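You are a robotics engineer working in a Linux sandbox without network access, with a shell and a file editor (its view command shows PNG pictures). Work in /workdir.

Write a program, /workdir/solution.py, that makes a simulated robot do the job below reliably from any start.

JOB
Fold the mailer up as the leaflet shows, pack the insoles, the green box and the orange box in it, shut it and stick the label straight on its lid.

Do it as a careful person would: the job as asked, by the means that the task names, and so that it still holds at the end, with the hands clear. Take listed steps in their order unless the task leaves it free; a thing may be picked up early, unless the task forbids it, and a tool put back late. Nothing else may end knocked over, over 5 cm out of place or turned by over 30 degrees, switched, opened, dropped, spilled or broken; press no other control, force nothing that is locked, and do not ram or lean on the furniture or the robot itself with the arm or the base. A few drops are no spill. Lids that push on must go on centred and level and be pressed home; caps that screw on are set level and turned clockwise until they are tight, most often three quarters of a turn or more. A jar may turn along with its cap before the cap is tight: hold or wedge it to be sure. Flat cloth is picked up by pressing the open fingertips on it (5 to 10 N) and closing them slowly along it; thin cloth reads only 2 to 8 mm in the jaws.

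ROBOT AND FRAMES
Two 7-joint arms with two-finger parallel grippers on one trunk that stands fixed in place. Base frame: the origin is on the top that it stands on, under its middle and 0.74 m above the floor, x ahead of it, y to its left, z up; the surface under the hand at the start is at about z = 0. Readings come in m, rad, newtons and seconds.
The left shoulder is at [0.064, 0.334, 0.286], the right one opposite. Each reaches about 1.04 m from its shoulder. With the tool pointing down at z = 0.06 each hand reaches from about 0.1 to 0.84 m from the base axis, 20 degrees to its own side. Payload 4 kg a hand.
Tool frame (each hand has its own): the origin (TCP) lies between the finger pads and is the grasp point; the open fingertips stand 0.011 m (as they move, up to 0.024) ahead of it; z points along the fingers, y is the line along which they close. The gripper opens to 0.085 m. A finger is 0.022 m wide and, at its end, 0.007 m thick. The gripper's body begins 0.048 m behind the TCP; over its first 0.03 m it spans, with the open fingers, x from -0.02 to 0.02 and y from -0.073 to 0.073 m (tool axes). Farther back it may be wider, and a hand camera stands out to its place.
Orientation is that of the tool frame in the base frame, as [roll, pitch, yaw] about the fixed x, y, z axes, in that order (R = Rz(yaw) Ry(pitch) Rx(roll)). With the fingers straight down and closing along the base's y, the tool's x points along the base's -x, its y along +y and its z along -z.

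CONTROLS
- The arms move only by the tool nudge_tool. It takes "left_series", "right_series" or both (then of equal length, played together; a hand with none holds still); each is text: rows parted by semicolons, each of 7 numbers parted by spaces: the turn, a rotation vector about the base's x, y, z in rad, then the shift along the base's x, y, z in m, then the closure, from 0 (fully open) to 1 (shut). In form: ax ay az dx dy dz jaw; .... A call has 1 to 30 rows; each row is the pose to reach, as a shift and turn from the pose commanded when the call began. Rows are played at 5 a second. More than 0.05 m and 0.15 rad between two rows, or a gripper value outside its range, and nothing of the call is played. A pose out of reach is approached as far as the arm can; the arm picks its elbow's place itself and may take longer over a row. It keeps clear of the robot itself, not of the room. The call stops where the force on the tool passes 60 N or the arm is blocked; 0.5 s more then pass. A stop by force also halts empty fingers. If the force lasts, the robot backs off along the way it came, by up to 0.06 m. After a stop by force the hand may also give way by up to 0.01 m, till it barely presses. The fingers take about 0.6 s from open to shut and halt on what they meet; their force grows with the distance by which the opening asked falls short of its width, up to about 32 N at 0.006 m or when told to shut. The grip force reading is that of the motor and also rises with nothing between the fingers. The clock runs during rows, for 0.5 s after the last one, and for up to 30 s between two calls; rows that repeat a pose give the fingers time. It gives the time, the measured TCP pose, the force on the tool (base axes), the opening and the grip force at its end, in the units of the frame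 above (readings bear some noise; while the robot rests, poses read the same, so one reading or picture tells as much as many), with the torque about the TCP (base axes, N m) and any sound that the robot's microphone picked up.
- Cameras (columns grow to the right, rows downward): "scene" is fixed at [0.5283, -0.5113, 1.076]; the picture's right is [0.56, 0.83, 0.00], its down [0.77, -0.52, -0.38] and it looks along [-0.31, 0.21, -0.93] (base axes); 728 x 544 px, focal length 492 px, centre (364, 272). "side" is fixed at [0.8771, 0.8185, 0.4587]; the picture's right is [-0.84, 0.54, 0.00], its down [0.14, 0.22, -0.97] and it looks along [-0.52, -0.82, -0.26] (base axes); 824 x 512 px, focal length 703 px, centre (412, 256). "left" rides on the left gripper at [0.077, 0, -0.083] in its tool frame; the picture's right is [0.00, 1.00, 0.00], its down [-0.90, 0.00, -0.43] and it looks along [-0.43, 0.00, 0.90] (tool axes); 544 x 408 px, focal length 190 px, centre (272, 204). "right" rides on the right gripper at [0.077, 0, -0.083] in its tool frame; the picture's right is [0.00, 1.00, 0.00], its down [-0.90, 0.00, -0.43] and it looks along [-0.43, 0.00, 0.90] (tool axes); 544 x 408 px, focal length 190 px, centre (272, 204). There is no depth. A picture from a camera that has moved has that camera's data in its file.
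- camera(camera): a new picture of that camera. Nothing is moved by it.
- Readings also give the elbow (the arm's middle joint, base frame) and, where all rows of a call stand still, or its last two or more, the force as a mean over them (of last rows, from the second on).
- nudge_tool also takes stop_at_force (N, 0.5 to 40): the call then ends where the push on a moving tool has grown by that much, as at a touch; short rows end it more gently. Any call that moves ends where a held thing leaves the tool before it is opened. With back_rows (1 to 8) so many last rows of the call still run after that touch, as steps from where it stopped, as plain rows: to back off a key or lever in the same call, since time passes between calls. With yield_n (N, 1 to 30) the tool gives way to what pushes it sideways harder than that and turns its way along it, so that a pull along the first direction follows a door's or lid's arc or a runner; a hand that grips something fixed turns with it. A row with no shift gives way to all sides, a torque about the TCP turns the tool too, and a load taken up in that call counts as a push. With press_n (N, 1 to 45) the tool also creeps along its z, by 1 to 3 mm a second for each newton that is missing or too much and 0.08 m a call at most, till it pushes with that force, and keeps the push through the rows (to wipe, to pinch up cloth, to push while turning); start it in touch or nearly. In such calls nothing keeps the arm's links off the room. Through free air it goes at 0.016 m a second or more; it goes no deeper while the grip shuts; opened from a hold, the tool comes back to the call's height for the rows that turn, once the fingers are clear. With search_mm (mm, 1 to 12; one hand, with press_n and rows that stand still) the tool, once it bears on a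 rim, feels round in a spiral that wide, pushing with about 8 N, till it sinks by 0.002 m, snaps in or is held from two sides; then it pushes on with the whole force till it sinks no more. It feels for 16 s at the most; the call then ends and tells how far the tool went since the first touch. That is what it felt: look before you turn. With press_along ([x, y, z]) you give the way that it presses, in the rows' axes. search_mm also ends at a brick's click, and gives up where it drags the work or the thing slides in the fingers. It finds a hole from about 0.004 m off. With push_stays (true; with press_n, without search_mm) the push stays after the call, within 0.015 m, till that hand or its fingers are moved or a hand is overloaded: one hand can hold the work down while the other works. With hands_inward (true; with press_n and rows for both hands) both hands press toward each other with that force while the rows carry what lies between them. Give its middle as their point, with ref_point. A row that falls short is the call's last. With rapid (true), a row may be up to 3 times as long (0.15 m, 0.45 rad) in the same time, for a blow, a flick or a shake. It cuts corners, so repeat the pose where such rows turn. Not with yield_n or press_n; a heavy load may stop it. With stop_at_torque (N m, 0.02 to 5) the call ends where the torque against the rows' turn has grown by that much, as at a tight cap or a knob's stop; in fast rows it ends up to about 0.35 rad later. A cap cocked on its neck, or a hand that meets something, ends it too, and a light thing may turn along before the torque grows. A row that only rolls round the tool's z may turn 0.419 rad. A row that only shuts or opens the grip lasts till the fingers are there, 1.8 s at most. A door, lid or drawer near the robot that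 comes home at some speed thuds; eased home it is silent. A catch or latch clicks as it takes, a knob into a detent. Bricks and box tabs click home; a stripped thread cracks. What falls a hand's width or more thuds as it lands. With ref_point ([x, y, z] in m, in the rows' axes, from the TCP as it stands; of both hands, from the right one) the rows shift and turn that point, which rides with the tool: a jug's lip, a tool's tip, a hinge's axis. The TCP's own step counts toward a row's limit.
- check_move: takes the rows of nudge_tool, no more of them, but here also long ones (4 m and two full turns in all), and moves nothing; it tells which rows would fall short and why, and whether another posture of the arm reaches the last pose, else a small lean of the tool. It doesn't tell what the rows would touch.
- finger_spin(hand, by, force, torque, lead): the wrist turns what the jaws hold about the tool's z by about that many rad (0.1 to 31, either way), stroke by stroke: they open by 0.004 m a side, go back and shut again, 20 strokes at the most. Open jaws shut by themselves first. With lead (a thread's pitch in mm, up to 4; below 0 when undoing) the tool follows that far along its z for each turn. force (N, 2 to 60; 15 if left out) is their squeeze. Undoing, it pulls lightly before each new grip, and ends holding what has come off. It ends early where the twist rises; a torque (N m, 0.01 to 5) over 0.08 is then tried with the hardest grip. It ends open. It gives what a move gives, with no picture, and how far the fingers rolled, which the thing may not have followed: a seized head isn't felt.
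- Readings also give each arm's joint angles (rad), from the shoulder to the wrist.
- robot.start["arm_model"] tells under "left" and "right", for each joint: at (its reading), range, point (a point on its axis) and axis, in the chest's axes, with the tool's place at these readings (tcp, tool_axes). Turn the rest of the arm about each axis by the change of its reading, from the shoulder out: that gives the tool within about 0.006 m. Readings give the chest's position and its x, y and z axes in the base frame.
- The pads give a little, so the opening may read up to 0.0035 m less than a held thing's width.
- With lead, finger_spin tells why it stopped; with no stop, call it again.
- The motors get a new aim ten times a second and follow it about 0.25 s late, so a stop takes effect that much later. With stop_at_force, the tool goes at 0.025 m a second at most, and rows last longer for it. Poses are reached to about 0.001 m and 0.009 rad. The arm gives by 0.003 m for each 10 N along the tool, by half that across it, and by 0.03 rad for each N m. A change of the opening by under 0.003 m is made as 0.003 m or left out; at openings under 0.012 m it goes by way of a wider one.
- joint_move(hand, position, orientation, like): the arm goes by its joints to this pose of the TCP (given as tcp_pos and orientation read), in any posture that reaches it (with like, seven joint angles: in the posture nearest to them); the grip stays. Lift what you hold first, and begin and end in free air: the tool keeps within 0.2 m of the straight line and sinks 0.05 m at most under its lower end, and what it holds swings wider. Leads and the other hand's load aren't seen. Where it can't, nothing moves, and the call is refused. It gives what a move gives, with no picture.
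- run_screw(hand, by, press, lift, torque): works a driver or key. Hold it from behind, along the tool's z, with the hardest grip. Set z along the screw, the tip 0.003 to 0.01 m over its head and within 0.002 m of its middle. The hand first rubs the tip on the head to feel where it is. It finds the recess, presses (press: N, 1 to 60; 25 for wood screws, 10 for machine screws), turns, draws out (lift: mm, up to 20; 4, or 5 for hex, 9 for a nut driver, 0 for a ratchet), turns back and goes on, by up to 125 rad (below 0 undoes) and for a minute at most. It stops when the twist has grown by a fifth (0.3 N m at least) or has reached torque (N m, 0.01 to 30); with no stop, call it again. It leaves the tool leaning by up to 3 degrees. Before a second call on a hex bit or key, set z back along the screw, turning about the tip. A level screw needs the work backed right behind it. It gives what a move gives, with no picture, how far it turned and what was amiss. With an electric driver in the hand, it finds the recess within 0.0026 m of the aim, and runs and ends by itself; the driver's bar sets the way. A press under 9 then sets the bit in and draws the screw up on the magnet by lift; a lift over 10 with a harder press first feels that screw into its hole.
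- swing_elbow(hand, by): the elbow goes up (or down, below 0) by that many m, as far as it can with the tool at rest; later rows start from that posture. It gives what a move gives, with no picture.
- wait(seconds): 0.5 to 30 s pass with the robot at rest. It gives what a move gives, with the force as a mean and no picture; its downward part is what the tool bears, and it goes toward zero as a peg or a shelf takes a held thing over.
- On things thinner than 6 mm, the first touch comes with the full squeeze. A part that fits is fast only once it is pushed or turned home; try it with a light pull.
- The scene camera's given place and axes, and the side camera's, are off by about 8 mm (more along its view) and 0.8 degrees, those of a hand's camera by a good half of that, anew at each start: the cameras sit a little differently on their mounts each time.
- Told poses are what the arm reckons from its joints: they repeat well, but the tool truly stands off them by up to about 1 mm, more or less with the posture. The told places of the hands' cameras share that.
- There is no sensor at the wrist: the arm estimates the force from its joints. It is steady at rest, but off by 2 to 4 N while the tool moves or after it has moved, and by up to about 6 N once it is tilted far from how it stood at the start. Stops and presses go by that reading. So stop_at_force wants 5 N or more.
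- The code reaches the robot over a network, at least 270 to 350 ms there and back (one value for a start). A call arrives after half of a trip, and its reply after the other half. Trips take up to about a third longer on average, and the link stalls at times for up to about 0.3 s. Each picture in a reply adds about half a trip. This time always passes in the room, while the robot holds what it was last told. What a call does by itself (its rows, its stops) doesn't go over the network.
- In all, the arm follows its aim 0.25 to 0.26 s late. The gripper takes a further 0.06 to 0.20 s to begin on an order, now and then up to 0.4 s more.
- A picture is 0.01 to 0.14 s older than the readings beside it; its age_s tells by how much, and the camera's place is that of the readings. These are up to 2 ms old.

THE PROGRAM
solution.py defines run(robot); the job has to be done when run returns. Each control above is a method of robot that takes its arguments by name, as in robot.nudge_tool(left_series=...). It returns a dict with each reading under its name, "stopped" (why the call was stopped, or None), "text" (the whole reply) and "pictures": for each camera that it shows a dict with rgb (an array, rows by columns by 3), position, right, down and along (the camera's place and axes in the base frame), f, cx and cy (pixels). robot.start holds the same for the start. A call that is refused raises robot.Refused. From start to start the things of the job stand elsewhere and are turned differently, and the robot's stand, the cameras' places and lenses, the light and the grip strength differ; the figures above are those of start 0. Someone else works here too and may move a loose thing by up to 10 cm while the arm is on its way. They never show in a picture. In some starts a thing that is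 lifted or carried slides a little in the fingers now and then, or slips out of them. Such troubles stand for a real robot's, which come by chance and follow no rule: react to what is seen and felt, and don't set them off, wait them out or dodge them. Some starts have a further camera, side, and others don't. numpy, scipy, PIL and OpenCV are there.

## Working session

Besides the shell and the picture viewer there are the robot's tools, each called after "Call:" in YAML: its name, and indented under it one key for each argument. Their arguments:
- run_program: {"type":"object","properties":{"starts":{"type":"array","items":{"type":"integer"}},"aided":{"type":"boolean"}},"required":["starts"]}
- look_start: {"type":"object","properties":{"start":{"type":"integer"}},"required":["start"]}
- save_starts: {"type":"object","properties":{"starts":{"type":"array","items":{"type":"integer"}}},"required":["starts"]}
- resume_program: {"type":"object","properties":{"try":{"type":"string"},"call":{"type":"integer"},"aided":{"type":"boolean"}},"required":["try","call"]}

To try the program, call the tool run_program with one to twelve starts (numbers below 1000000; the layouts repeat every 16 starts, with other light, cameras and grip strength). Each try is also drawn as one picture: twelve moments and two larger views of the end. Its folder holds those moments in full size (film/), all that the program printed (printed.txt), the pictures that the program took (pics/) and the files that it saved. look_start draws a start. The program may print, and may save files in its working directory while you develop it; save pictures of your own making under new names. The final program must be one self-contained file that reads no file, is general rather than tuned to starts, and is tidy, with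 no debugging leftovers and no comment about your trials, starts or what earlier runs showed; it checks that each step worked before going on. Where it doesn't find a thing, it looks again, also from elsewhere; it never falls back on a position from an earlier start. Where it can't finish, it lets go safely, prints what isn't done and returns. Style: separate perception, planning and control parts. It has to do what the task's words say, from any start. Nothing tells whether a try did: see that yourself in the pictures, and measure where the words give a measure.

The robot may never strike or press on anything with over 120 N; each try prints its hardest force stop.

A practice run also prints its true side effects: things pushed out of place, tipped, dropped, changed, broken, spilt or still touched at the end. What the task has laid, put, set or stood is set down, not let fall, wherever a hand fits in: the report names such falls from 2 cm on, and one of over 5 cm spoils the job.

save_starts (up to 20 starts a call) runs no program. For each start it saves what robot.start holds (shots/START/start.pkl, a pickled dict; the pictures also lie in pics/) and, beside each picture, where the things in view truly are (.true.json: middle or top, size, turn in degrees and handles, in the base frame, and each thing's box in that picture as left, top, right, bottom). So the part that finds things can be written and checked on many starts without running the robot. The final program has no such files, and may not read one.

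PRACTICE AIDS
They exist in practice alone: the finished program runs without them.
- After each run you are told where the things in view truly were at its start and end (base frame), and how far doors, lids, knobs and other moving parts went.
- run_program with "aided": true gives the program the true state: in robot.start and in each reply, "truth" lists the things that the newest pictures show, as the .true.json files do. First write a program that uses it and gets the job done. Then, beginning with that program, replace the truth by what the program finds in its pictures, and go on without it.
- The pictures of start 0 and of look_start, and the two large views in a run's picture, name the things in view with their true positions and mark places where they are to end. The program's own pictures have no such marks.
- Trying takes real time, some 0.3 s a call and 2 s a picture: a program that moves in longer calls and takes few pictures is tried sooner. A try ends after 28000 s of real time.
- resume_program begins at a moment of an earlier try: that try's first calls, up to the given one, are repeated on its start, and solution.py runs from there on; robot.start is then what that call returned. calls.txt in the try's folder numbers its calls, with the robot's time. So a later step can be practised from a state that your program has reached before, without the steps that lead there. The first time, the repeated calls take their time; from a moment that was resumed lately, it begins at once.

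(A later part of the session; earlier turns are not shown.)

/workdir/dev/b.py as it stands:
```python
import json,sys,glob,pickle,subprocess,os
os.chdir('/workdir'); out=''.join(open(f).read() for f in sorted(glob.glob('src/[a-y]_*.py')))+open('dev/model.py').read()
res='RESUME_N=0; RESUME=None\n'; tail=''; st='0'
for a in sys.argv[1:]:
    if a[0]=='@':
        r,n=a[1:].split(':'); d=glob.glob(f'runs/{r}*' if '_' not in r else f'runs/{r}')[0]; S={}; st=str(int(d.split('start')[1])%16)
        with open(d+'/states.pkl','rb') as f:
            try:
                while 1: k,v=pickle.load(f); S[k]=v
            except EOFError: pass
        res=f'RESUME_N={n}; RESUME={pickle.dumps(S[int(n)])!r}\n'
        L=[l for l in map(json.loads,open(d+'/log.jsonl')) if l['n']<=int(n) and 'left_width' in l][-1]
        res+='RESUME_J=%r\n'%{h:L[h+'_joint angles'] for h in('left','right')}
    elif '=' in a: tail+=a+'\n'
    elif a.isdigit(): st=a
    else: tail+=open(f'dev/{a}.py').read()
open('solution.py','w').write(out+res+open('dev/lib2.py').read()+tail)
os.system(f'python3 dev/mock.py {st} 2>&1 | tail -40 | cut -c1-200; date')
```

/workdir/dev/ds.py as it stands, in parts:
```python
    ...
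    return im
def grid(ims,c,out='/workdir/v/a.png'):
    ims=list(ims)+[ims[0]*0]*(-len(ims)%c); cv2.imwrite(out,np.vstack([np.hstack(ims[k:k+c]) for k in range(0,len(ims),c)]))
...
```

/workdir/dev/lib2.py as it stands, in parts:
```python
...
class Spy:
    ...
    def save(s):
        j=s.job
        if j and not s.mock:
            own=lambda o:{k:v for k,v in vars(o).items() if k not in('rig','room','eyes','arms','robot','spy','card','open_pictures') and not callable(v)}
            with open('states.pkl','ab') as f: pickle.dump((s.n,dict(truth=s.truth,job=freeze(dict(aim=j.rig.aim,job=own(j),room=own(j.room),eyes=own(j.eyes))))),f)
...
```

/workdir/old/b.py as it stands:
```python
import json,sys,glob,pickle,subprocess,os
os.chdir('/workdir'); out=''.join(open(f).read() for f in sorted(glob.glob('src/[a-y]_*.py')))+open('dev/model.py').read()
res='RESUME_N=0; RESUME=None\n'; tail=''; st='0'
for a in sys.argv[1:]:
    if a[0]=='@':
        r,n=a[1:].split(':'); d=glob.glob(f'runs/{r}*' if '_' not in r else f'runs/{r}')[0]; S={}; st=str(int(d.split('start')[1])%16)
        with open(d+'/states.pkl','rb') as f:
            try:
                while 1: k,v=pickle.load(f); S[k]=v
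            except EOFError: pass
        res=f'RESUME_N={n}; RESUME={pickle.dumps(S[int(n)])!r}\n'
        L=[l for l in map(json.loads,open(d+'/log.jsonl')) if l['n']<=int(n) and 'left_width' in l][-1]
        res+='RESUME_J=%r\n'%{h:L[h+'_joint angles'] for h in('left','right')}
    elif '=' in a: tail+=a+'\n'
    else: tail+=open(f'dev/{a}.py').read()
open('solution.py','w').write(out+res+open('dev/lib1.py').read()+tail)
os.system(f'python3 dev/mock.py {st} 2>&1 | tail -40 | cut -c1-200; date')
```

Call:
run_program:
  starts: [110000,210002,310007,410010,510012,610015]

```text
start 110000: the program ran to its end; ended at 712 s after 284 calls; force stops 0; side effects: none; picture: runs/069_start110000/film.png
truly, at the start (base frame, m): mailer middle [0.221, -0.22, 0.002], turned 96.0 degrees; insoles middle [0.16, -0.588, 0.017], turned -103.0 degrees; mailer inside top [0.217, -0.221, 0.003], turned 96.0 degrees; green box middle [0.081, -0.571, 0.017], turned -103.0 degrees; orange box middle [-0.002, -0.552, 0.017], turned -103.0 degrees; label middle [0.225, 0.164, 0.075], turned 73.0 degrees; goods board middle [0.086, -0.572, 0.005], turned -103.0 degrees; work t-shirt middle [-0.052, -0.832, 0.048], its own corners (two of the hem, then the upper outer ends) [[-0.061, -0.738, 0.008], [-0.033, -0.842, 0.006], [-0.181, -0.751, 0.016], [0.007, -0.763, 0.005]], the middle of its top edge [-0.085, -0.942, 0.008], 12% lying open; laundry tub middle [-0.075, -0.84, 0.043], turned -180.0 degrees; mailer right front ear middle [0.288, -0.102, 0.002], turned to -0.0 degrees (shut 90.0, open 0.0); mailer front wall middle [0.3, -0.212, 0.002], turned to 0.0 degrees (shut 90.0, open 0.0); mailer left inner wall middle [0.24, -0.41, 0.002], turned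 to -0.0 degrees (shut 90.0, open 0.0)
truly, at the end (base frame, m): mailer middle [0.252, -0.147, 0.002], turned 107.0 degrees; insoles middle [0.251, -0.148, 0.011], turned 111.0 degrees; mailer inside top [0.248, -0.148, 0.003], turned 107.0 degrees; green box middle [0.251, -0.146, 0.027], turned 107.0 degrees; orange box middle [0.251, -0.149, 0.043], turned 107.0 degrees; label middle [0.254, -0.146, 0.063], turned 104.0 degrees; mailer left wall top middle [0.278, -0.233, 0.063], turned to 88.6 degrees (shut 90.0, open 0.0); mailer left outer wall middle [0.279, -0.236, 0.032], turned to 89.5 degrees (shut 90.0, open 0.0); mailer left lid wing middle [0.275, -0.225, 0.038], turned to 91.1 degrees (shut 90.0, open 0.0); mailer left inner wall middle [0.277, -0.229, 0.033], turned to 90.7 degrees (shut 90.0, open 0.0); mailer right front ear middle [0.253, -0.052, 0.031], turned to 89.4 degrees (shut 90.0, open 0.0); mailer right wall top middle [0.226, -0.06, 0.063], turned to 85.1 degrees (shut 90.0, open 0.0); mailer left front ear middle [0.305, -0.225, 0.031], turned to 89.5 degrees (shut 90.0, open 0.0); mailer left back ear middle [0.253, -0.241, 0.03], turned to 89.4 degrees (shut 90.0, open 0.0); mailer right lid wing middle [0.227, -0.069, 0.038], turned to 91.4 degrees (shut 90.0, open 0.0); mailer right outer wall middle [0.225, -0.057, 0.032], turned to 89.6 degrees (shut 90.0, open 0.0)
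truly, parts that move: mailer right front ear turns from 90 (shut) to 0 (open) degrees: -0 at the start, -26.4 to 166 on the way, 89.4 at the end; mailer front wall turns from 90 (shut) to 0 (open) degrees: 0 at the start, 0 to 145.9 on the way, 89.2 at the end; mailer left inner wall turns from 90 (shut) to 0 (open) degrees: -0 at the start, -0 to 110.6 on the way, 90.7 at the end; mailer left wall top turns from 90 (shut) to 0 (open) degrees: -0 at the start, -1.1 to 98.4 on the way, 88.6 at the end; mailer left front ear turns from 90 (shut) to 0 (open) degrees: -0 at the start, -26.4 to 165 on the way, 89.5 at the end; mailer left outer wall turns from 90 (shut) to 0 (open) degrees: -0 at the start, -0.1 to 90.5 on the way, 89.5 at the end; mailer left back ear turns from 90 (shut) to 0 (open) degrees: 0 at the start, -32.2 to 160 on the way, 89.4 at the end; mailer left lid wing turns from 90 (shut) to 0 (open) degrees: 0 at the start, -22.4 to 158.9 on the way, 91.1 at the end
All steps are done.

start 210002: the program ran to its end; ended at 745 s after 311 calls; force stops 0; side effects: none; picture: runs/069_start210002/film.png
truly, at the start (base frame, m): mailer middle [0.194, -0.166, 0.002], turned 98.0 degrees; insoles middle [0.204, -0.698, 0.017], turned 180.0 degrees; mailer inside top [0.19, -0.167, 0.003], turned 98.0 degrees; green box middle [0.205, -0.618, 0.017], turned 180.0 degrees; orange box middle [0.205, -0.533, 0.017], turned 180.0 degrees; label middle [0.15, 0.129, 0.075], turned 86.0 degrees; work t-shirt middle [-0.052, -0.832, 0.048], its own corners (two of the hem, then the upper outer ends) [[-0.061, -0.738, 0.008], [-0.033, -0.842, 0.006], [-0.181, -0.751, 0.016], [0.007, -0.763, 0.005]], the middle of its top edge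 [-0.085, -0.942, 0.008], 12% lying open; laundry tub middle [-0.075, -0.84, 0.043], turned -180.0 degrees; goods board middle [0.205, -0.623, 0.005], turned 180.0 degrees; mailer front wall middle [0.273, -0.154, 0.002], turned to 0.0 degrees (shut 90.0, open 0.0); mailer right front ear middle [0.255, -0.045, 0.002], turned to -0.0 degrees (shut 90.0, open 0.0); mailer left front ear middle [0.288, -0.265, 0.002], turned to -0.0 degrees (shut 90.0, open 0.0); mailer right outer wall middle [0.176, -0.043, 0.002], turned to -0.0 degrees (shut 90.0, open 0.0); mailer right wall top middle [0.171, -0.01, 0.002], turned to -0.0 degrees (shut 90.0, open 0.0)
truly, at the end (base frame, m): mailer middle [0.252, -0.147, 0.002], turned 107.0 degrees; insoles middle [0.255, -0.148, 0.011], turned -69.0 degrees; mailer inside top [0.248, -0.149, 0.003], turned 107.0 degrees; green box middle [0.253, -0.146, 0.027], turned -74.0 degrees; orange box middle [0.247, -0.146, 0.043], turned 107.0 degrees; label middle [0.252, -0.148, 0.063], turned 105.0 degrees; mailer left wall top middle [0.278, -0.234, 0.063], turned to 90.8 degrees (shut 90.0, open 0.0); mailer left outer wall middle [0.279, -0.237, 0.032], turned to 89.5 degrees (shut 90.0, open 0.0); mailer left lid wing middle [0.274, -0.226, 0.038], turned to 91.0 degrees (shut 90.0, open 0.0); mailer left inner wall middle [0.277, -0.23, 0.033], turned to 88.5 degrees (shut 90.0, open 0.0); mailer right front ear middle [0.253, -0.053, 0.031], turned to 89.4 degrees (shut 90.0, open 0.0); mailer right wall top middle [0.226, -0.061, 0.063], turned to 89.9 degrees (shut 90.0, open 0.0); mailer left front ear middle [0.304, -0.226, 0.031], turned to 89.4 degrees (shut 90.0, open 0.0); mailer left back ear middle [0.252, -0.242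, 0.03], turned to 89.4 degrees (shut 90.0, open 0.0); mailer right lid wing middle [0.227, -0.07, 0.038], turned to 91.8 degrees (shut 90.0, open 0.0); mailer right outer wall middle [0.225, -0.058, 0.032], turned to 89.5 degrees (shut 90.0, open 0.0)
truly, parts that move: mailer front wall turns from 90 (shut) to 0 (open) degrees: 0 at the start, 0 to 145.9 on the way, 89.2 at the end; mailer right front ear turns from 90 (shut) to 0 (open) degrees: -0 at the start, -26.4 to 160.5 on the way, 89.4 at the end; mailer left front ear turns from 90 (shut) to 0 (open) degrees: -0 at the start, -26.4 to 165.7 on the way, 89.4 at the end; mailer right outer wall turns from 90 (shut) to 0 (open) degrees: -0 at the start, -0 to 90.5 on the way, 89.5 at the end; mailer right wall top turns from 90 (shut) to 0 (open) degrees: -0 at the start, -0 to 98.8 on the way, 89.9 at the end; mailer left inner wall turns from 90 (shut) to 0 (open) degrees: -0 at the start, -0 to 111 on the way, 88.5 at the end; mailer left wall top turns from 90 (shut) to 0 (open) degrees: -0 at the start, -1.2 to 98.8 on the way, 90.8 at the end; mailer left outer wall turns from 90 (shut) to 0 (open) degrees: -0 at the start, -0.1 to 90.6 on the way, 89.5 at the end
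While trying to pack the orange box: it is not between the fingers
All steps are done.

start 310007: the program ran to its end; ended at 701 s after 281 calls; force stops 0; side effects: none; picture: runs/069_start310007/film.png
truly, at the start (base frame, m): mailer middle [0.197, -0.252, 0.002], turned 80.0 degrees; insoles middle [-0.003, -0.633, 0.017], turned 96.0 degrees; mailer inside top [0.193, -0.251, 0.003], turned 80.0 degrees; green box middle [0.077, -0.625, 0.017], turned 96.0 degrees; orange box middle [0.162, -0.617, 0.017], turned 96.0 degrees; label middle [0.187, 0.048, 0.075], turned 81.0 degrees; goods board middle [0.072, -0.626, 0.005], turned 96.0 degrees; work t-shirt middle [-0.052, -0.882, 0.048], its own corners (two of the hem, then the upper outer ends) [[-0.061, -0.788, 0.008], [-0.033, -0.892, 0.006], [-0.181, -0.801, 0.016], [0.007, -0.813, 0.005]], the middle of its top edge [-0.085, -0.992, 0.008], 12% lying open; laundry tub middle [-0.075, -0.89, 0.043], turned -180.0 degrees; mailer right front ear middle [0.293, -0.156, 0.002], turned to -0.0 degrees (shut 90.0, open 0.0); mailer left inner wall middle [0.164, -0.44, 0.002], turned to -0.0 degrees (shut 90.0, open 0.0); mailer right inner wall middle [0.23, -0.064, 0.002], turned to -0.0 degrees (shut 90.0, open 0.0); mailer left wall top middle [0.169, -0.407, 0.002], turned to -0.0 degrees (shut 90.0, open 0.0); mailer right wall top middle [0.224, -0.096, 0.002], turned to -0.0 degrees (shut 90.0, open 0.0)
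truly, at the end (base frame, m): mailer middle [0.253, -0.146, 0.002], turned 105.0 degrees; insoles middle [0.257, -0.149, 0.011], turned -69.0 degrees; mailer inside top [0.249, -0.147, 0.003], turned 105.0 degrees; green box middle [0.255, -0.145, 0.027], turned -74.0 degrees; orange box middle [0.255, -0.143, 0.043], turned -74.0 degrees; label middle [0.253, -0.147, 0.062], turned 103.0 degrees; mailer left wall top middle [0.277, -0.233, 0.063], turned to 88.3 degrees (shut 90.0, open 0.0); mailer left outer wall middle [0.278, -0.236, 0.032], turned to 89.5 degrees (shut 90.0, open 0.0); mailer left lid wing middle [0.273, -0.224, 0.038], turned to 91.7 degrees (shut 90.0, open 0.0); mailer right front ear middle [0.256, -0.051, 0.031], turned to 89.4 degrees (shut 90.0, open 0.0); mailer left inner wall middle [0.276, -0.229, 0.033], turned to 91.0 degrees (shut 90.0, open 0.0); mailer right wall top middle [0.229, -0.059, 0.063], turned to 79.8 degrees (shut 90.0, open 0.0); mailer left front ear middle [0.304, -0.225, 0.031], turned to 89.5 degrees (shut 90.0, open 0.0); mailer left back ear middle [0.251, -0.24, 0.03], turned to 89.4 degrees (shut 90.0, open 0.0); mailer right lid wing middle [0.23, -0.067, 0.038], turned to 91.3 degrees (shut 90.0, open 0.0); mailer right inner wall middle [0.23, -0.062, 0.034], turned to 99.4 degrees (shut 90.0, open 0.0)
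truly, parts that move: mailer right front ear turns from 90 (shut) to 0 (open) degrees: -0 at the start, -26.8 to 163.6 on the way, 89.4 at the end; mailer left inner wall turns from 90 (shut) to 0 (open) degrees: -0 at the start, -0 to 113.9 on the way, 91 at the end; mailer right inner wall turns from 90 (shut) to 0 (open) degrees: -0 at the start, -0 to 119.8 on the way, 99.4 at the end; mailer left wall top turns from 90 (shut) to 0 (open) degrees: -0 at the start, -1.2 to 99 on the way, 88.3 at the end; mailer right wall top turns from 90 (shut) to 0 (open) degrees: -0 at the start, -0 to 85.4 on the way, 79.8 at the end; mailer left front ear turns from 90 (shut) to 0 (open) degrees: -0 at the start, -26.8 to 163.4 on the way, 89.5 at the end; mailer left outer wall turns from 90 (shut) to 0 (open) degrees: -0 at the start, -0.1 to 90.5 on the way, 89.5 at the end; mailer front wall turns from 90 (shut) to 0 (open) degrees: 0 at the start, 0 to 146.1 on the way, 89.2 at the end
All steps are done.

start 410010: the program ran to its end; ended at 694 s after 285 calls; force stops 0; side effects: none; picture: runs/069_start410010/film.png
truly, at the start (base frame, m): mailer middle [0.211, -0.173, 0.002], turned 65.0 degrees; insoles middle [0.039, -0.554, 0.017], turned 93.0 degrees; mailer inside top [0.207, -0.171, 0.003], turned 65.0 degrees; green box middle [0.119, -0.55, 0.017], turned 93.0 degrees; orange box middle [0.204, -0.546, 0.017], turned 93.0 degrees; label middle [0.179, 0.145, 0.075], turned 99.0 degrees; mailer right front ear middle [0.328, -0.104, 0.002], turned to -0.0 degrees (shut 90.0, open 0.0); mailer right inner wall middle [0.291, 0.001, 0.002], turned to -0.0 degrees (shut 90.0, open 0.0); mailer right wall top middle [0.277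, -0.029, 0.002], turned to -0.0 degrees (shut 90.0, open 0.0); mailer right outer wall middle [0.263, -0.06, 0.002], turned to -0.0 degrees (shut 90.0, open 0.0); mailer front wall middle [0.283, -0.206, 0.002], turned to 0.0 degrees (shut 90.0, open 0.0); mailer right back ear middle [0.187, -0.039, 0.002], turned to 0.0 degrees (shut 90.0, open 0.0)
truly, at the end (base frame, m): mailer middle [0.252, -0.147, 0.002], turned 106.0 degrees; insoles middle [0.254, -0.151, 0.011], turned -69.0 degrees; mailer inside top [0.248, -0.149, 0.003], turned 106.0 degrees; green box middle [0.253, -0.147, 0.027], turned -74.0 degrees; orange box middle [0.252, -0.146, 0.043], turned -74.0 degrees; label middle [0.254, -0.149, 0.062], turned 104.0 degrees; mailer left wall top middle [0.277, -0.234, 0.063], turned to 81.8 degrees (shut 90.0, open 0.0); mailer left outer wall middle [0.278, -0.237, 0.032], turned to 89.6 degrees (shut 90.0, open 0.0); mailer left lid wing middle [0.273, -0.226, 0.038], turned to 90.5 degrees (shut 90.0, open 0.0); mailer left inner wall middle [0.276, -0.23, 0.034], turned to 97.4 degrees (shut 90.0, open 0.0); mailer right front ear middle [0.254, -0.053, 0.031], turned to 89.4 degrees (shut 90.0, open 0.0); mailer left front ear middle [0.304, -0.226, 0.031], turned to 89.4 degrees (shut 90.0, open 0.0); mailer right wall top middle [0.227, -0.061, 0.063], turned to 81.4 degrees (shut 90.0, open 0.0); mailer left back ear middle [0.251, -0.241, 0.03], turned to 89.4 degrees (shut 90.0, open 0.0); mailer right lid wing middle [0.228, -0.07, 0.038], turned to 91.9 degrees (shut 90.0, open 0.0); mailer right inner wall middle [0.228, -0.064, 0.034], turned to 97.9 degrees (shut 90.0, open 0.0)
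truly, parts that move: mailer right front ear turns from 90 (shut) to 0 (open) degrees: -0 at the start, -26.9 to 161.7 on the way, 89.4 at the end; mailer right inner wall turns from 90 (shut) to 0 (open) degrees: -0 at the start, -0 to 110.8 on the way, 97.9 at the end; mailer right wall top turns from 90 (shut) to 0 (open) degrees: -0 at the start, -0 to 98.8 on the way, 81.4 at the end; mailer right outer wall turns from 90 (shut) to 0 (open) degrees: -0 at the start, -0 to 90.5 on the way, 89.6 at the end; mailer front wall turns from 90 (shut) to 0 (open) degrees: 0 at the start, 0 to 146.1 on the way, 89.2 at the end; mailer right back ear turns from 90 (shut) to 0 (open) degrees: 0 at the start, -13.3 to 159.3 on the way, 89.4 at the end; mailer left front ear turns from 90 (shut) to 0 (open) degrees: -0 at the start, -26.9 to 167.6 on the way, 89.4 at the end; mailer left inner wall turns from 90 (shut) to 0 (open) degrees: -0 at the start, -0 to 107.5 on the way, 97.4 at the end
All steps are done.

start 510012: the program ran to its end; ended at 665 s after 286 calls; force stops 0; side effects: none; picture: runs/069_start510012/film.png
truly, at the start (base frame, m): mailer middle [0.223, -0.235, 0.002], turned 81.0 degrees; insoles middle [0.243, -0.715, 0.017], turned -177.0 degrees; mailer inside top [0.219, -0.234, 0.003], turned 81.0 degrees; green box middle [0.24, -0.634, 0.017], turned -177.0 degrees; orange box middle [0.236, -0.549, 0.017], turned -177.0 degrees; label middle [0.194, 0.05, 0.075], turned 75.0 degrees; goods board middle [0.24, -0.639, 0.005], turned -177.0 degrees; mailer right front ear middle [0.318, -0.138, 0.002], turned to -0.0 degrees (shut 90.0, open 0.0); mailer left inner wall middle [0.192, -0.423, 0.002], turned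 to -0.0 degrees (shut 90.0, open 0.0); mailer right inner wall middle [0.253, -0.047, 0.002], turned to -0.0 degrees (shut 90.0, open 0.0); work t-shirt middle [-0.052, -0.882, 0.048], its own corners (two of the hem, then the upper outer ends) [[-0.061, -0.788, 0.008], [-0.033, -0.892, 0.006], [-0.181, -0.801, 0.016], [0.007, -0.813, 0.005]], the middle of its top edge [-0.085, -0.992, 0.008], 12% lying open; mailer right wall top middle [0.248, -0.079, 0.002], turned to -0.0 degrees (shut 90.0, open 0.0); mailer left wall top middle [0.198, -0.391, 0.002], turned to -0.0 degrees (shut 90.0, open 0.0); mailer right outer wall middle [0.243, -0.113, 0.002], turned to -0.0 degrees (shut 90.0, open 0.0)
truly, at the end (base frame, m): mailer middle [0.252, -0.149, 0.002], turned 106.0 degrees; insoles middle [0.252, -0.149, 0.011], turned -70.0 degrees; mailer inside top [0.248, -0.15, 0.003], turned 106.0 degrees; green box middle [0.253, -0.148, 0.027], turned -73.0 degrees; orange box middle [0.253, -0.149, 0.043], turned -73.0 degrees; label middle [0.255, -0.15, 0.062], turned 106.0 degrees; mailer left wall top middle [0.278, -0.235, 0.062], turned to 91.1 degrees (shut 90.0, open 0.0); mailer left outer wall middle [0.279, -0.239, 0.032], turned to 89.6 degrees (shut 90.0, open 0.0); mailer left lid wing middle [0.274, -0.228, 0.038], turned to 90.9 degrees (shut 90.0, open 0.0); mailer left inner wall middle [0.277, -0.232, 0.033], turned to 88.3 degrees (shut 90.0, open 0.0); mailer right front ear middle [0.253, -0.054, 0.031], turned to 89.4 degrees (shut 90.0, open 0.0); mailer left front ear middle [0.305, -0.227, 0.031], turned to 89.8 degrees (shut 90.0, open 0.0); mailer right wall top middle [0.227, -0.062, 0.063], turned to 89.8 degrees (shut 90.0, open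 0.0); mailer left back ear middle [0.252, -0.243, 0.03], turned to 90.0 degrees (shut 90.0, open 0.0); mailer right lid wing middle [0.228, -0.071, 0.038], turned to 91.1 degrees (shut 90.0, open 0.0); mailer right outer wall middle [0.226, -0.059, 0.032], turned to 89.5 degrees (shut 90.0, open 0.0)
truly, parts that move: mailer right front ear turns from 90 (shut) to 0 (open) degrees: -0 at the start, -26.4 to 163.7 on the way, 89.4 at the end; mailer left inner wall turns from 90 (shut) to 0 (open) degrees: -0 at the start, -0 to 110.9 on the way, 88.3 at the end; mailer right inner wall turns from 90 (shut) to 0 (open) degrees: -0 at the start, -0 to 111.9 on the way, 89.5 at the end; mailer right wall top turns from 90 (shut) to 0 (open) degrees: -0 at the start, -0 to 98.6 on the way, 89.8 at the end; mailer left wall top turns from 90 (shut) to 0 (open) degrees: -0 at the start, -1.2 to 98.9 on the way, 91.1 at the end; mailer right outer wall turns from 90 (shut) to 0 (open) degrees: -0 at the start, -0 to 90.5 on the way, 89.5 at the end; mailer left front ear turns from 90 (shut) to 0 (open) degrees: -0 at the start, -26.4 to 161.6 on the way, 89.8 at the end; mailer left outer wall turns from 90 (shut) to 0 (open) degrees: -0 at the start, -0.1 to 90.5 on the way, 89.6 at the end
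All steps are done.

start 610015: the program ran to its end; ended at 652 s after 228 calls; force stops 4, the hardest at 65 N; side effects: none; picture: runs/069_start610015/film.png
truly, at the start (base frame, m): mailer middle [0.152, -0.175, 0.002], turned 79.0 degrees; insoles middle [-0.008, -0.566, 0.017], turned 87.0 degrees; mailer inside top [0.148, -0.174, 0.003], turned 79.0 degrees; green box middle [0.072, -0.571, 0.017], turned 87.0 degrees; orange box middle [0.157, -0.576, 0.017], turned 87.0 degrees; label middle [0.108, 0.165, 0.075], turned 115.0 degrees; work t-shirt middle [-0.102, -0.832, 0.048], its own corners (two of the hem, then the upper outer ends) [[-0.111, -0.738, 0.008], [-0.083, -0.842, 0.006], [-0.231, -0.751, 0.016], [-0.043, -0.763, 0.005]], the middle of its top edge [-0.135, -0.942, 0.008], 12% lying open; laundry tub middle [-0.125, -0.84, 0.043], turned -180.0 degrees; goods board middle [0.067, -0.571, 0.005], turned 87.0 degrees; mailer right front ear middle [0.25, -0.081, 0.002], turned to -0.0 degrees (shut 90.0, open 0.0); mailer front wall middle [0.23, -0.19, 0.002], turned to 0.0 degrees (shut 90.0, open 0.0); mailer right wall top middle [0.182, -0.02, 0.002], turned to -0.0 degrees (shut 90.0, open 0.0); mailer right outer wall middle [0.176, -0.053, 0.002], turned to -0.0 degrees (shut 90.0, open 0.0); mailer right inner wall middle [0.189, 0.012, 0.002], turned to -0.0 degrees (shut 90.0, open 0.0)
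truly, at the end (base frame, m): mailer middle [0.256, -0.202, 0.002], turned 92.0 degrees; insoles middle [-0.008, -0.566, 0.017], turned 87.0 degrees; mailer inside top [0.252, -0.202, 0.003], turned 92.0 degrees; green box middle [0.072, -0.571, 0.017], turned 87.0 degrees; orange box middle [0.157, -0.576, 0.017], turned 87.0 degrees; label middle [0.108, 0.165, 0.075], turned 115.0 degrees; mailer tuck flap middle [0.209, -0.203, 0.182], turned to 23.4 degrees (shut 90.0, open 0.0); mailer right lid wing middle [0.206, -0.101, 0.11], turned to 22.2 degrees (shut 90.0, open 0.0); mailer left lid wing middle [0.203, -0.308, 0.109], turned to 0.2 degrees (shut 90.0, open 0.0); mailer lid middle [0.201, -0.203, 0.11], turned to 3.5 degrees (shut 90.0, open 0.0); mailer right inner wall middle [0.254, -0.096, 0.07], turned to 67.2 degrees (shut 90.0, open 0.0); mailer right wall top middle [0.253, -0.07, 0.053], turned to 32.8 degrees (shut 90.0, open 0.0); mailer right front ear middle [0.284, -0.111, 0.032], turned to 89.3 degrees (shut 90.0, open 0.0); mailer left front ear middle [0.315, -0.311, 0.03], turned to -11.7 degrees (shut 90.0, open 0.0); mailer right back ear middle [0.224, -0.113, 0.032], turned to 91.5 degrees (shut 90.0, open 0.0); mailer right outer wall middle [0.253, -0.089, 0.025], turned to 51.1 degrees (shut 90.0, open 0.0)
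truly, parts that move: mailer right front ear turns from 90 (shut) to 0 (open) degrees: -0 at the start, -27.6 to 158.9 on the way, 89.3 at the end; mailer front wall turns from 90 (shut) to 0 (open) degrees: 0 at the start, 0 to 146.3 on the way, 86 at the end; mailer right wall top turns from 90 (shut) to 0 (open) degrees: -0 at the start, -0 to 62.7 on the way, 32.8 at the end; mailer right outer wall turns from 90 (shut) to 0 (open) degrees: -0 at the start, -0 to 90.5 on the way, 51.1 at the end; mailer right inner wall turns from 90 (shut) to 0 (open) degrees: -0 at the start, -0 to 119.5 on the way, 67.2 at the end; mailer left front ear turns from 90 (shut) to 0 (open) degrees: -0 at the start, -27.6 to -0 on the way, -11.7 at the end; mailer left inner wall turns from 90 (shut) to 0 (open) degrees: -0 at the start, -0 to 1.6 on the way, 0.9 at the end; mailer left wall top turns from 90 (shut) to 0 (open) degrees: -0 at the start, -1.5 to -0 on the way, -1 at the end
While trying to fold the first side in: the tab did not click home
While trying to fold the first side in: stopped in row 24 (left hand): the force on the tool passed its limit at 61 N (the readings are from after the stop); the commanded pose is now the measured one
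While trying to fold the first side in: stopped in row 24 (left hand): the force on the tool passed its limit at 60 N (the readings are from after the stop); the commanded pose is now the measured one
While trying to fold the first side in: stopped in row 24 (left hand): the force on the tool passed its limit at 62 N (the readings are from after the stop); the commanded pose is now the measured one
While trying to fold the first side in: stopped in row 24 (left hand): the force on the tool passed its limit at 65 N (the readings are from after the stop); the commanded pose is now the measured one
Not done: fold the first side in; fold the second side in; pack the insoles; pack the green box; pack the orange box; fold the first wing in; fold the second wing in; shut the lid; stick the label on; make sure that the lid stays shut
```

View /workdir/runs/068_start8/pics/000_scene.png

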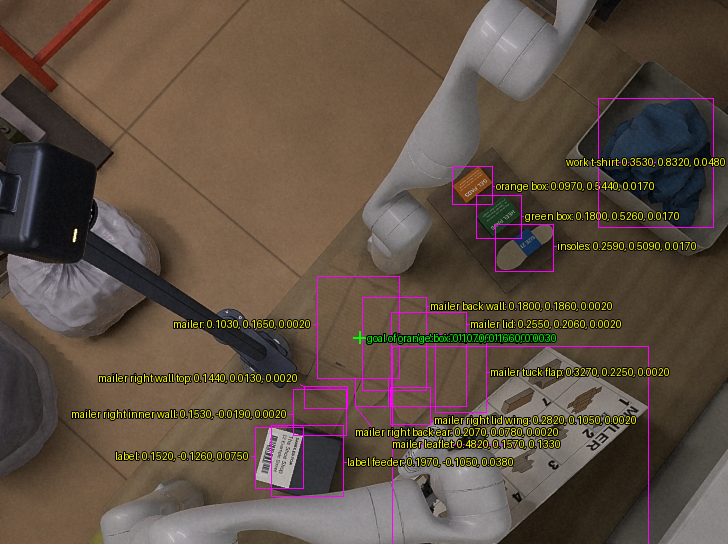

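View /workdir/runs/068_start8/pics/000_side.png

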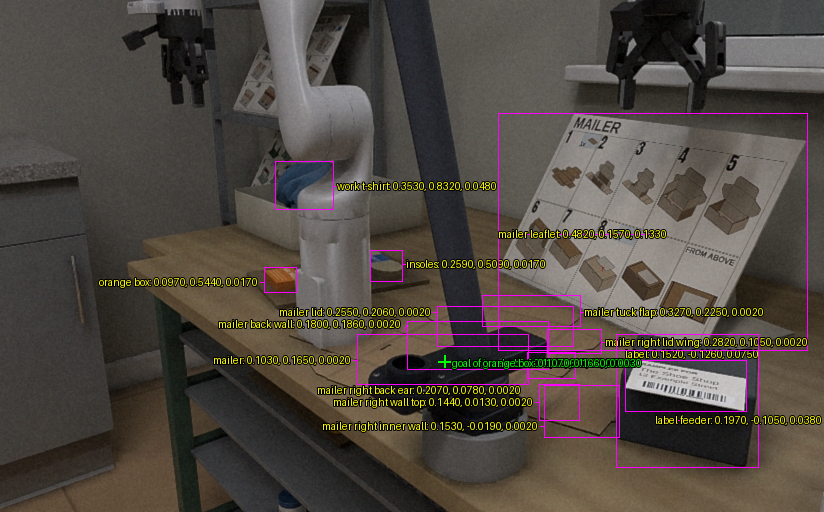

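```bash
cd /workdir; ls runs/069_start610015 runs/069_start610015/pics | head -100 | tr '\n' ' '; sed -n 60,112p runs/069_start610015/calls.txt | cut -c1-150; cat dev/ov2.py | head -40; cat dev/pl.py
```

```text
runs/069_start610015: calls.txt film film.png pics printed.txt solution.py  runs/069_start610015/pics: 000_left.json 000_left.png 000_right.json 000_right.png 000_scene.json 000_scene.png 000_side.json 000_side.png 004_right.json 004_right.png 008_left.json 008_left.png 009_left.json 009_left.png 010_right.json 010_right.png 013_left.json 013_left.png 014_right.json 014_right.png 017_right.json 017_right.png 029_left.json 029_left.png 030_right.json 030_right.png 034_left.json 034_left.png 035_right.json 035_right.png 040_left.json 040_left.png 041_right.json 041_right.png 045_left.json 045_left.png 046_right.json 046_right.png 050_left.json 050_left.png 056_left.json 056_left.png 058_right.json 058_right.png 072_left.json 072_left.png 073_right.json 073_right.png 078_left.json 078_left.png 080_right.json 080_right.png 084_left.json 084_left.png 085_right.json 085_right.png 088_left.json 088_left.png 089_right.json 089_right.png 093_left.json 093_left.png 102_left.json 102_left.png 103_right.json 103_right.png 108_left.json 108_left.png 123_left.json 123_left.png 141_right.json 141_right.png 144_left.json 144_left.png 145_left.json 145_left.png 147_right.json 147_right.png 152_left.json 152_left.png 153_right.json 153_right.png 157_left.json 157_left.png 161_left.json 161_left.png 175_right.json 175_right.png 178_left.json 178_left.png 179_left.json 60 153.2 s nudge_tool
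61 153.6 s camera
62 154.1 s camera
63 157.4 s nudge_tool
64 159.1 s nudge_tool
65 160.9 s nudge_tool
66 161.3 s camera
67 161.8 s camera
68 166.5 s nudge_tool
69 166.9 s camera
70 167.4 s camera
71 169.7 s nudge_tool
72 170.8 s nudge_tool
73 171.1 s camera
74 176.4 s nudge_tool
75 177.7 s nudge_tool
76 179.2 s nudge_tool
77 180.4 s nudge_tool
78 184.0 s nudge_tool
79 185.6 s swing_elbow
80 186.7 s swing_elbow
81 187.1 s camera
82 187.6 s camera
83 192.4 s nudge_tool
84 194.2 s nudge_tool
85 195.4 s nudge_tool
86 195.8 s camera
87 198.4 s nudge_tool
88 202.8 s nudge_tool
89 210.7 s wait
90 213.0 s nudge_tool
91 215.6 s nudge_tool
92 220.1 s nudge_tool
93 224.1 s wait
94 227.1 s nudge_tool
95 230.7 s nudge_tool
96 234.2 s nudge_tool
97 235.7 s nudge_tool
98 236.1 s camera
99 239.8 s nudge_tool
100 245.8 s nudge_tool
101 252.1 s nudge_tool
102 254.3 s nudge_tool
103 256.4 s nudge_tool
104 258.9 s nudge_tool
105 260.8 s nudge_tool
106 262.8 s nudge_tool
107 264.1 s nudge_tool
108 266.8 s nudge_tool
109 268.8 s nudge_tool
110 270.6 s nudge_tool
111 275.8 s joint_move
112 277.3 s nudge_tool
"""ov2.py cols run:call[hand] ... overlay of what the program fitted"""
from ds import *
import sys
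G=code('a-m'); globals().update({k:v for k,v in G.items() if not k.startswith('__')}); card=Card(); ims=[]
for a in sys.argv[2:]:
    r,n=a.split(':'); l=look_at(r,int(n.rstrip('lr')))
    for h in l['files']:
        if n[-1] in 'lr' and n[-1]!=h[0]: continue
        v=rview(G,l,h); res=l['result']; P=np.zeros((0,4,3))
        if l['kind']=='mailer':
            F={**l['folds'],**l['angles']}; x=vec(*(res or l['prior'])[1:],*[F.get(k,0) for k in card.names[1:]]); P=card.pieces(x); P=P[v.shows(P[:,:2]).all(1)&card.unhidden(x,P,v)]
        elif l['kind']=='label' and res: P=Place(*res[1:]).to_base(THINGS['label'].flat)+FEEDER_HEIGHT*Z
        elif l['kind'] in THINGS and res: P=Place(*res[1][1:]).to_base(THINGS[l['kind']].flat)+res[2]*Z
        ims.append(draw(v,P,1))
grid(ims,int(sys.argv[1]))
import glob,sys,time,pickle; sys.path.insert(0,'dev'); from lay import things
exec(''.join(open(f).read() for f in sorted(glob.glob('src/[a-n]_*.py'))))
f=lambda p:'%4.0f,%4.0f,%3.0f'%(p.origin[0]*1e3,p.origin[1]*1e3,deg(p.yaw))
def room_of(n):
    s=pickle.load(open(f'shots/{n}/start.pkl','rb')); T=things(n); P=lambda k:Place(*T[k]['centre'][:2],rad(T[k]['yaw']))
    room=Room({h:Arm(s['arm_model'][h],vec(*s['chest position'])) for h in HANDS})
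    room.things['feeder']=feeder_block(P('label'))
    for g in GOODS:
        if g.name in T: room.things[g.name]=board_block(g,P(g.name))
    room.bench_front=P('mailer').to_base(np.vstack(list(panel_corners({}).values())))[:,0].max()
    room.bench_front=.305 if n in(1,15) else .36
    return room,P
if __name__=='__main__':
  for n in map(int,sys.argv[1:]):
    room,P=room_of(n); t=time.time(); bp=room.best_place; out=[]
    def spy(plans,handy):
        b=bp(plans,handy); L=[room.lack(room.sweep(p),b)*1e3 for p in plans]; out.append(f(b)+('!%d:%.0f'%(np.argmax(L),max(L)) if max(L)>1 else '')); return b
    room.best_place=spy; choose_places(room); print(n,'|'.join(out),'%.0fs'%(time.time()-t))
```

View /workdir/runs/069_start610015/film.png

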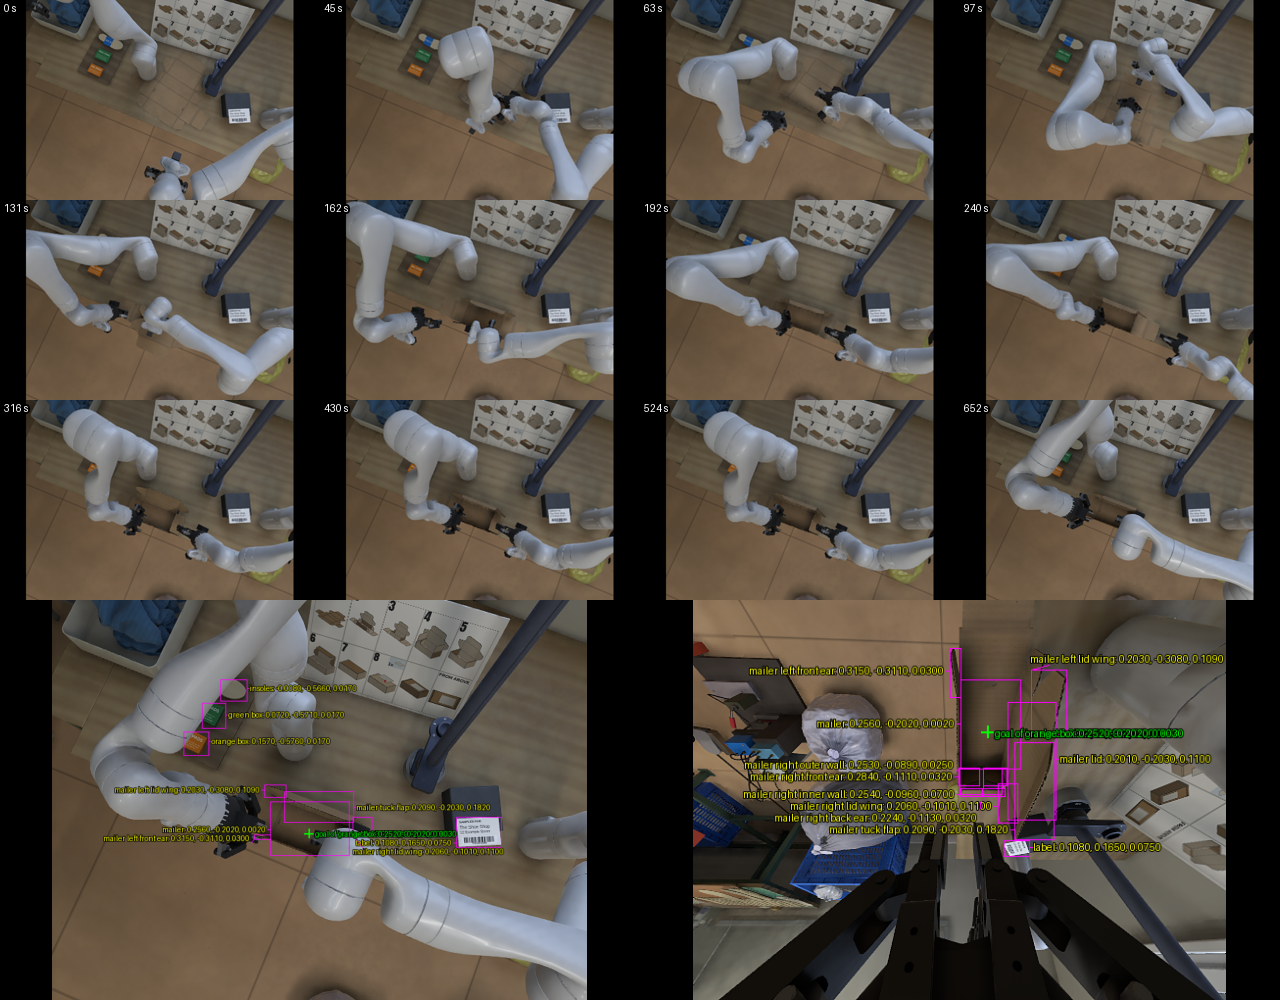

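```bash
cd /workdir && python3 -c "
from PIL import Image
d='runs/069_start610015/pics/'
N=['108_left','123_left','141_right','145_left','157_left','161_left']
W=Image.new('RGB',(544*3,408*2))
for k,n in enumerate(N): W.paste(Image.open(d+n+'.png'),(544*(k%3),408*(k//3)))
W.save('dev/v/a.png')"; python3 dev/pl.py 15 1 0; cat dev/lg.py; cat dev/q.py
```

```text
15  280,-160, 90| 251,-168, 94!1:1| 254,-224, 90| 244,-118,103| 255,-120,103| 255,-160, 92| 255,-150,112| 255,-180, 88| 238,-152,108 7s
1  280,-160, 90| 251,-168, 94| 254,-224, 90!3:14| 244,-118,103| 255,-120,103| 255,-160, 92| 255,-150,112| 255,-180, 88| 238,-152,108 7s
0  280,-160, 90| 280,-160, 89| 280,-162, 88| 255,-120,103| 255,-120,103| 255,-160, 92| 255,-150,112| 255,-180, 89| 250,-150,108 6s
"""lg.py RUN lo-hi [keys]: per call tag, changes of truth and forces (mailer frame)"""
import sys,json,glob,numpy as np
ABBR={'front wall':'F','back wall':'B','lid':'L','tuck flap':'K'}
for _s,_a in(('right','+'),('left','-')):
    ABBR.update({f'{_s} front ear':'Ef'+_a,f'{_s} back ear':'Eb'+_a,f'{_s} outer wall':'O'+_a,f'{_s} wall top':'T'+_a,f'{_s} inner wall':'I'+_a,f'{_s} lid wing':'W'+_a})
keys=sys.argv[3:]
for d in sorted(glob.glob('/workdir/runs/'+sys.argv[1].replace('_','_start') + ('' if '_' in sys.argv[1] else '*'))):
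  print('##',d.split('/')[-1]); T={}; shown={}; rng=sys.argv[2]
  for l in map(json.loads,open(d+'/log.jsonl')):
    tr=l.get('truth') or []; tr=tr.get('things',[]) if isinstance(tr,dict) else tr
    for t in tr: T[t['name']]=t
    if rng[0].isdigit():
        lo,hi=map(int,rng.split('-'))
        if not lo<=l['n']<=hi: continue
    elif not any(r in l['tag'] for r in rng.split(',')): continue
    m=T.get('mailer',dict(centre=[0,0,0],yaw=90,tilt=0)); out=[]; a=np.radians(m['yaw']); R=np.array([[np.cos(a),-np.sin(a),0],[np.sin(a),np.cos(a),0],[0,0,1]])
    def ch(k,v,tol,fmt='%.0f',default=1e9):
        v=np.atleast_1d(np.array(v,float))
        if (not keys and k not in('lj','rj','lp','rp','ins','gre','ora','lab') or k in keys) and np.abs(v-shown.get(k,default)).max()>tol: shown[k]=v; out.append(k+'='+','.join(fmt%x for x in v))
    ch('M',[*np.array(m['centre'])*1e3,m['yaw'],m['tilt']],1.5)
    for n,k in ABBR.items():
        if 'mailer '+n in T: ch(k,T['mailer '+n]['now'],2,default=0)
    for n in('insoles','green box','orange box','label'):
        if n in T: t=T[n]; ch(n[:3],[*np.array(t['centre'])*1e3,t['yaw'],t['tilt'],*np.array(t.get('foot_top_z',[]))*1e3],1.5)
    if 'left_force' in l:
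        for h in('left','right'):
            ch(h[0],np.array(l[h+'_force'])@R,3,default=0); ch(h[0]+'w',l[h+'_width']*1e3,0.6,'%.1f') if l[h+'_width']<.07 else 0; ch(h[0]+'j',l[h+'_joint angles'],.05,'%.2f'); ch(h[0]+'p',np.array(l[h+'_tcp_pos'])*1e3,1)
    if out: print(l['n'],l['tag'].split(':')[-1] if l['call']!='camera' else 'cam',' '.join(out))
import json,sys,glob,numpy as np
# exact mailer movement (own frame) per call
d=glob.glob('/workdir/runs/'+sys.argv[1].replace('_','_start'))[0]; lo,hi=map(int,sys.argv[2].split('-')); M0=None
for l in map(json.loads,open(d+'/log.jsonl')):
    if not lo<=l['n']<=hi: continue
    tr=l.get('truth') or []; tr=tr.get('things',[]) if isinstance(tr,dict) else tr; T={t['name']:t for t in tr}
    if 'mailer' not in T: continue
    m=T['mailer']; a=np.radians(m['yaw'])
    if M0 is None: M0=m; R=np.array([[np.cos(a),-np.sin(a),0],[np.sin(a),np.cos(a),0],[0,0,1]])
    print(l['n'],l['tag'],((np.array(m['centre'])-M0['centre'])@R*1e3).round(1),round(m['yaw']-M0['yaw'],1),m['tilt'],[T.get('mailer '+n,{}).get('now') for n in('lid','tuck flap','back wall','front wall','right lid wing','left lid wing')],*[(np.array(l[h+'_force'])@R).round(0) for h in('left','right') if 'left_force' in l])Traceback (most recent call last):
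  File "<string>", line 7, in <module>
    W.save('dev/v/a.png')
    ~~~~~~^^^^^^^^^^^^^^^
    fp = builtins.open(filename, "w+b")
FileNotFoundError: [Errno 2] No such file or directory: 'dev/v/a.png'
```

View /workdir/dev/v/a.png

```text
The path /workdir/dev/v/a.png does not exist. Please provide a valid path.
```

```bash
cd /workdir && ls -d v dev/v 2>&1; cat > dev/pics.py <<'E'
"""pics.py run cols name... -> v/a.png"""
import sys,glob
from PIL import Image
d=glob.glob('/workdir/runs/'+sys.argv[1].replace('_','_start'))[0]; c=int(sys.argv[2]); N=sys.argv[3:]
I=[Image.open(glob.glob(d+'/pics/'+n+'*.png')[0]) for n in N]; w,h=max(i.width for i in I),max(i.height for i in I)
W=Image.new('RGB',(w*c,h*-(-len(N)//c)))
for k,i in enumerate(I): W.paste(i,(w*(k%c),h*(k//c)))
W.save('/workdir/v/a.png')
E
python3 dev/pics.py 069_610015 3 108_ 123_ 141_ 145_ 157_ 161_
```

```text
ls: cannot access 'dev/v': No such file or directory
v
```

View /workdir/v/a.png

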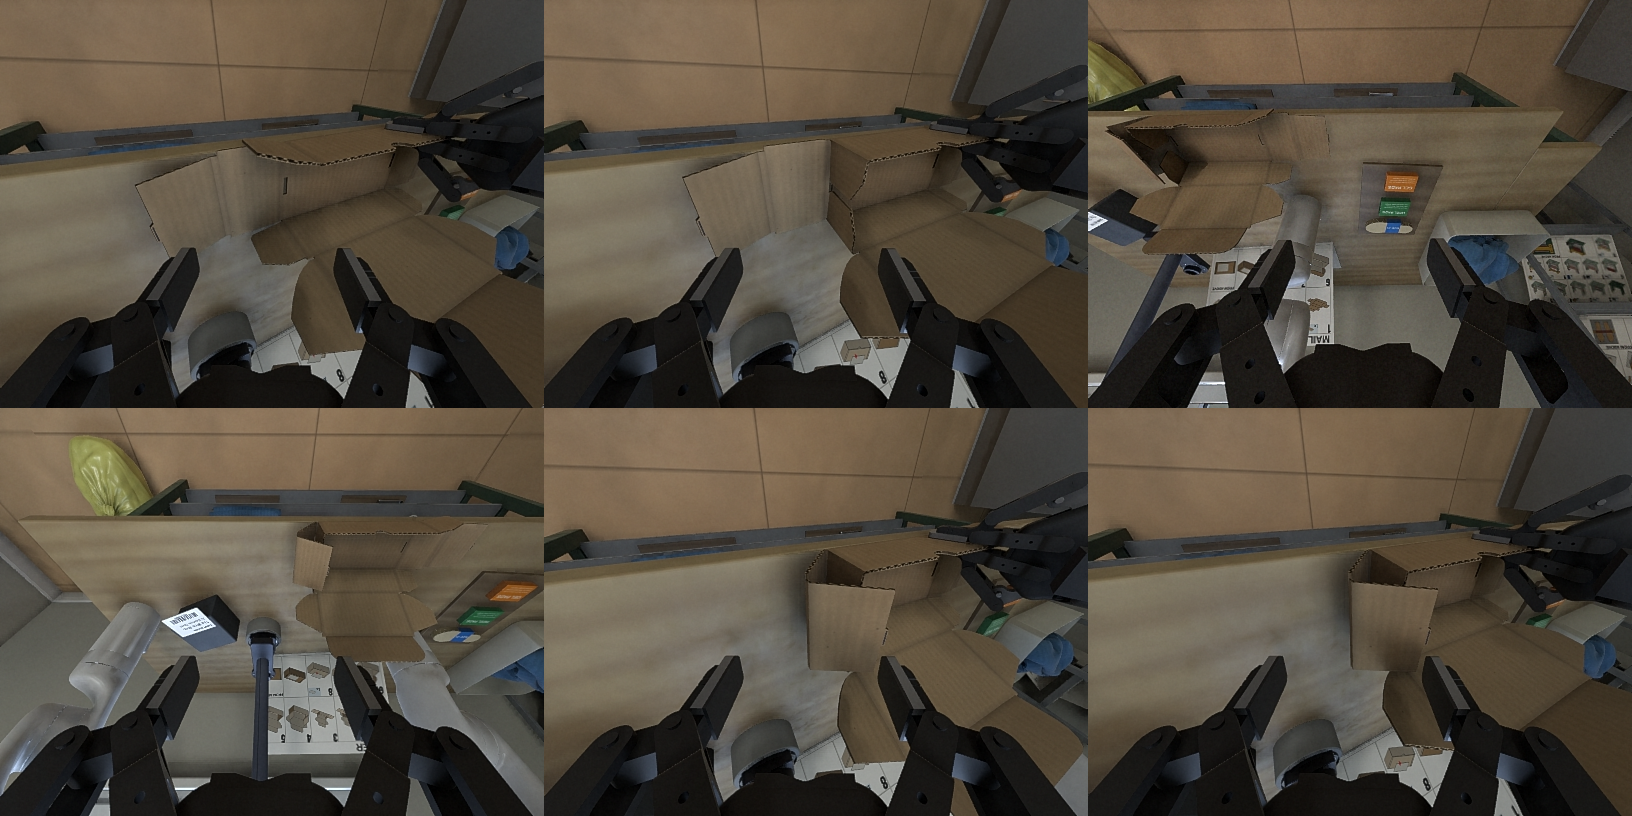

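```bash
cd /workdir && cp solution.py good_069.py && python3 dev/b.py real 15 TO=2 TRIES=2
```

```text
CLOSE lift_edge:lift 0.008 0.011
0:22 1:55 2:110 [110] t212 M(152,-175,79) 
mock ok, t 212
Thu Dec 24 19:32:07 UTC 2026
```

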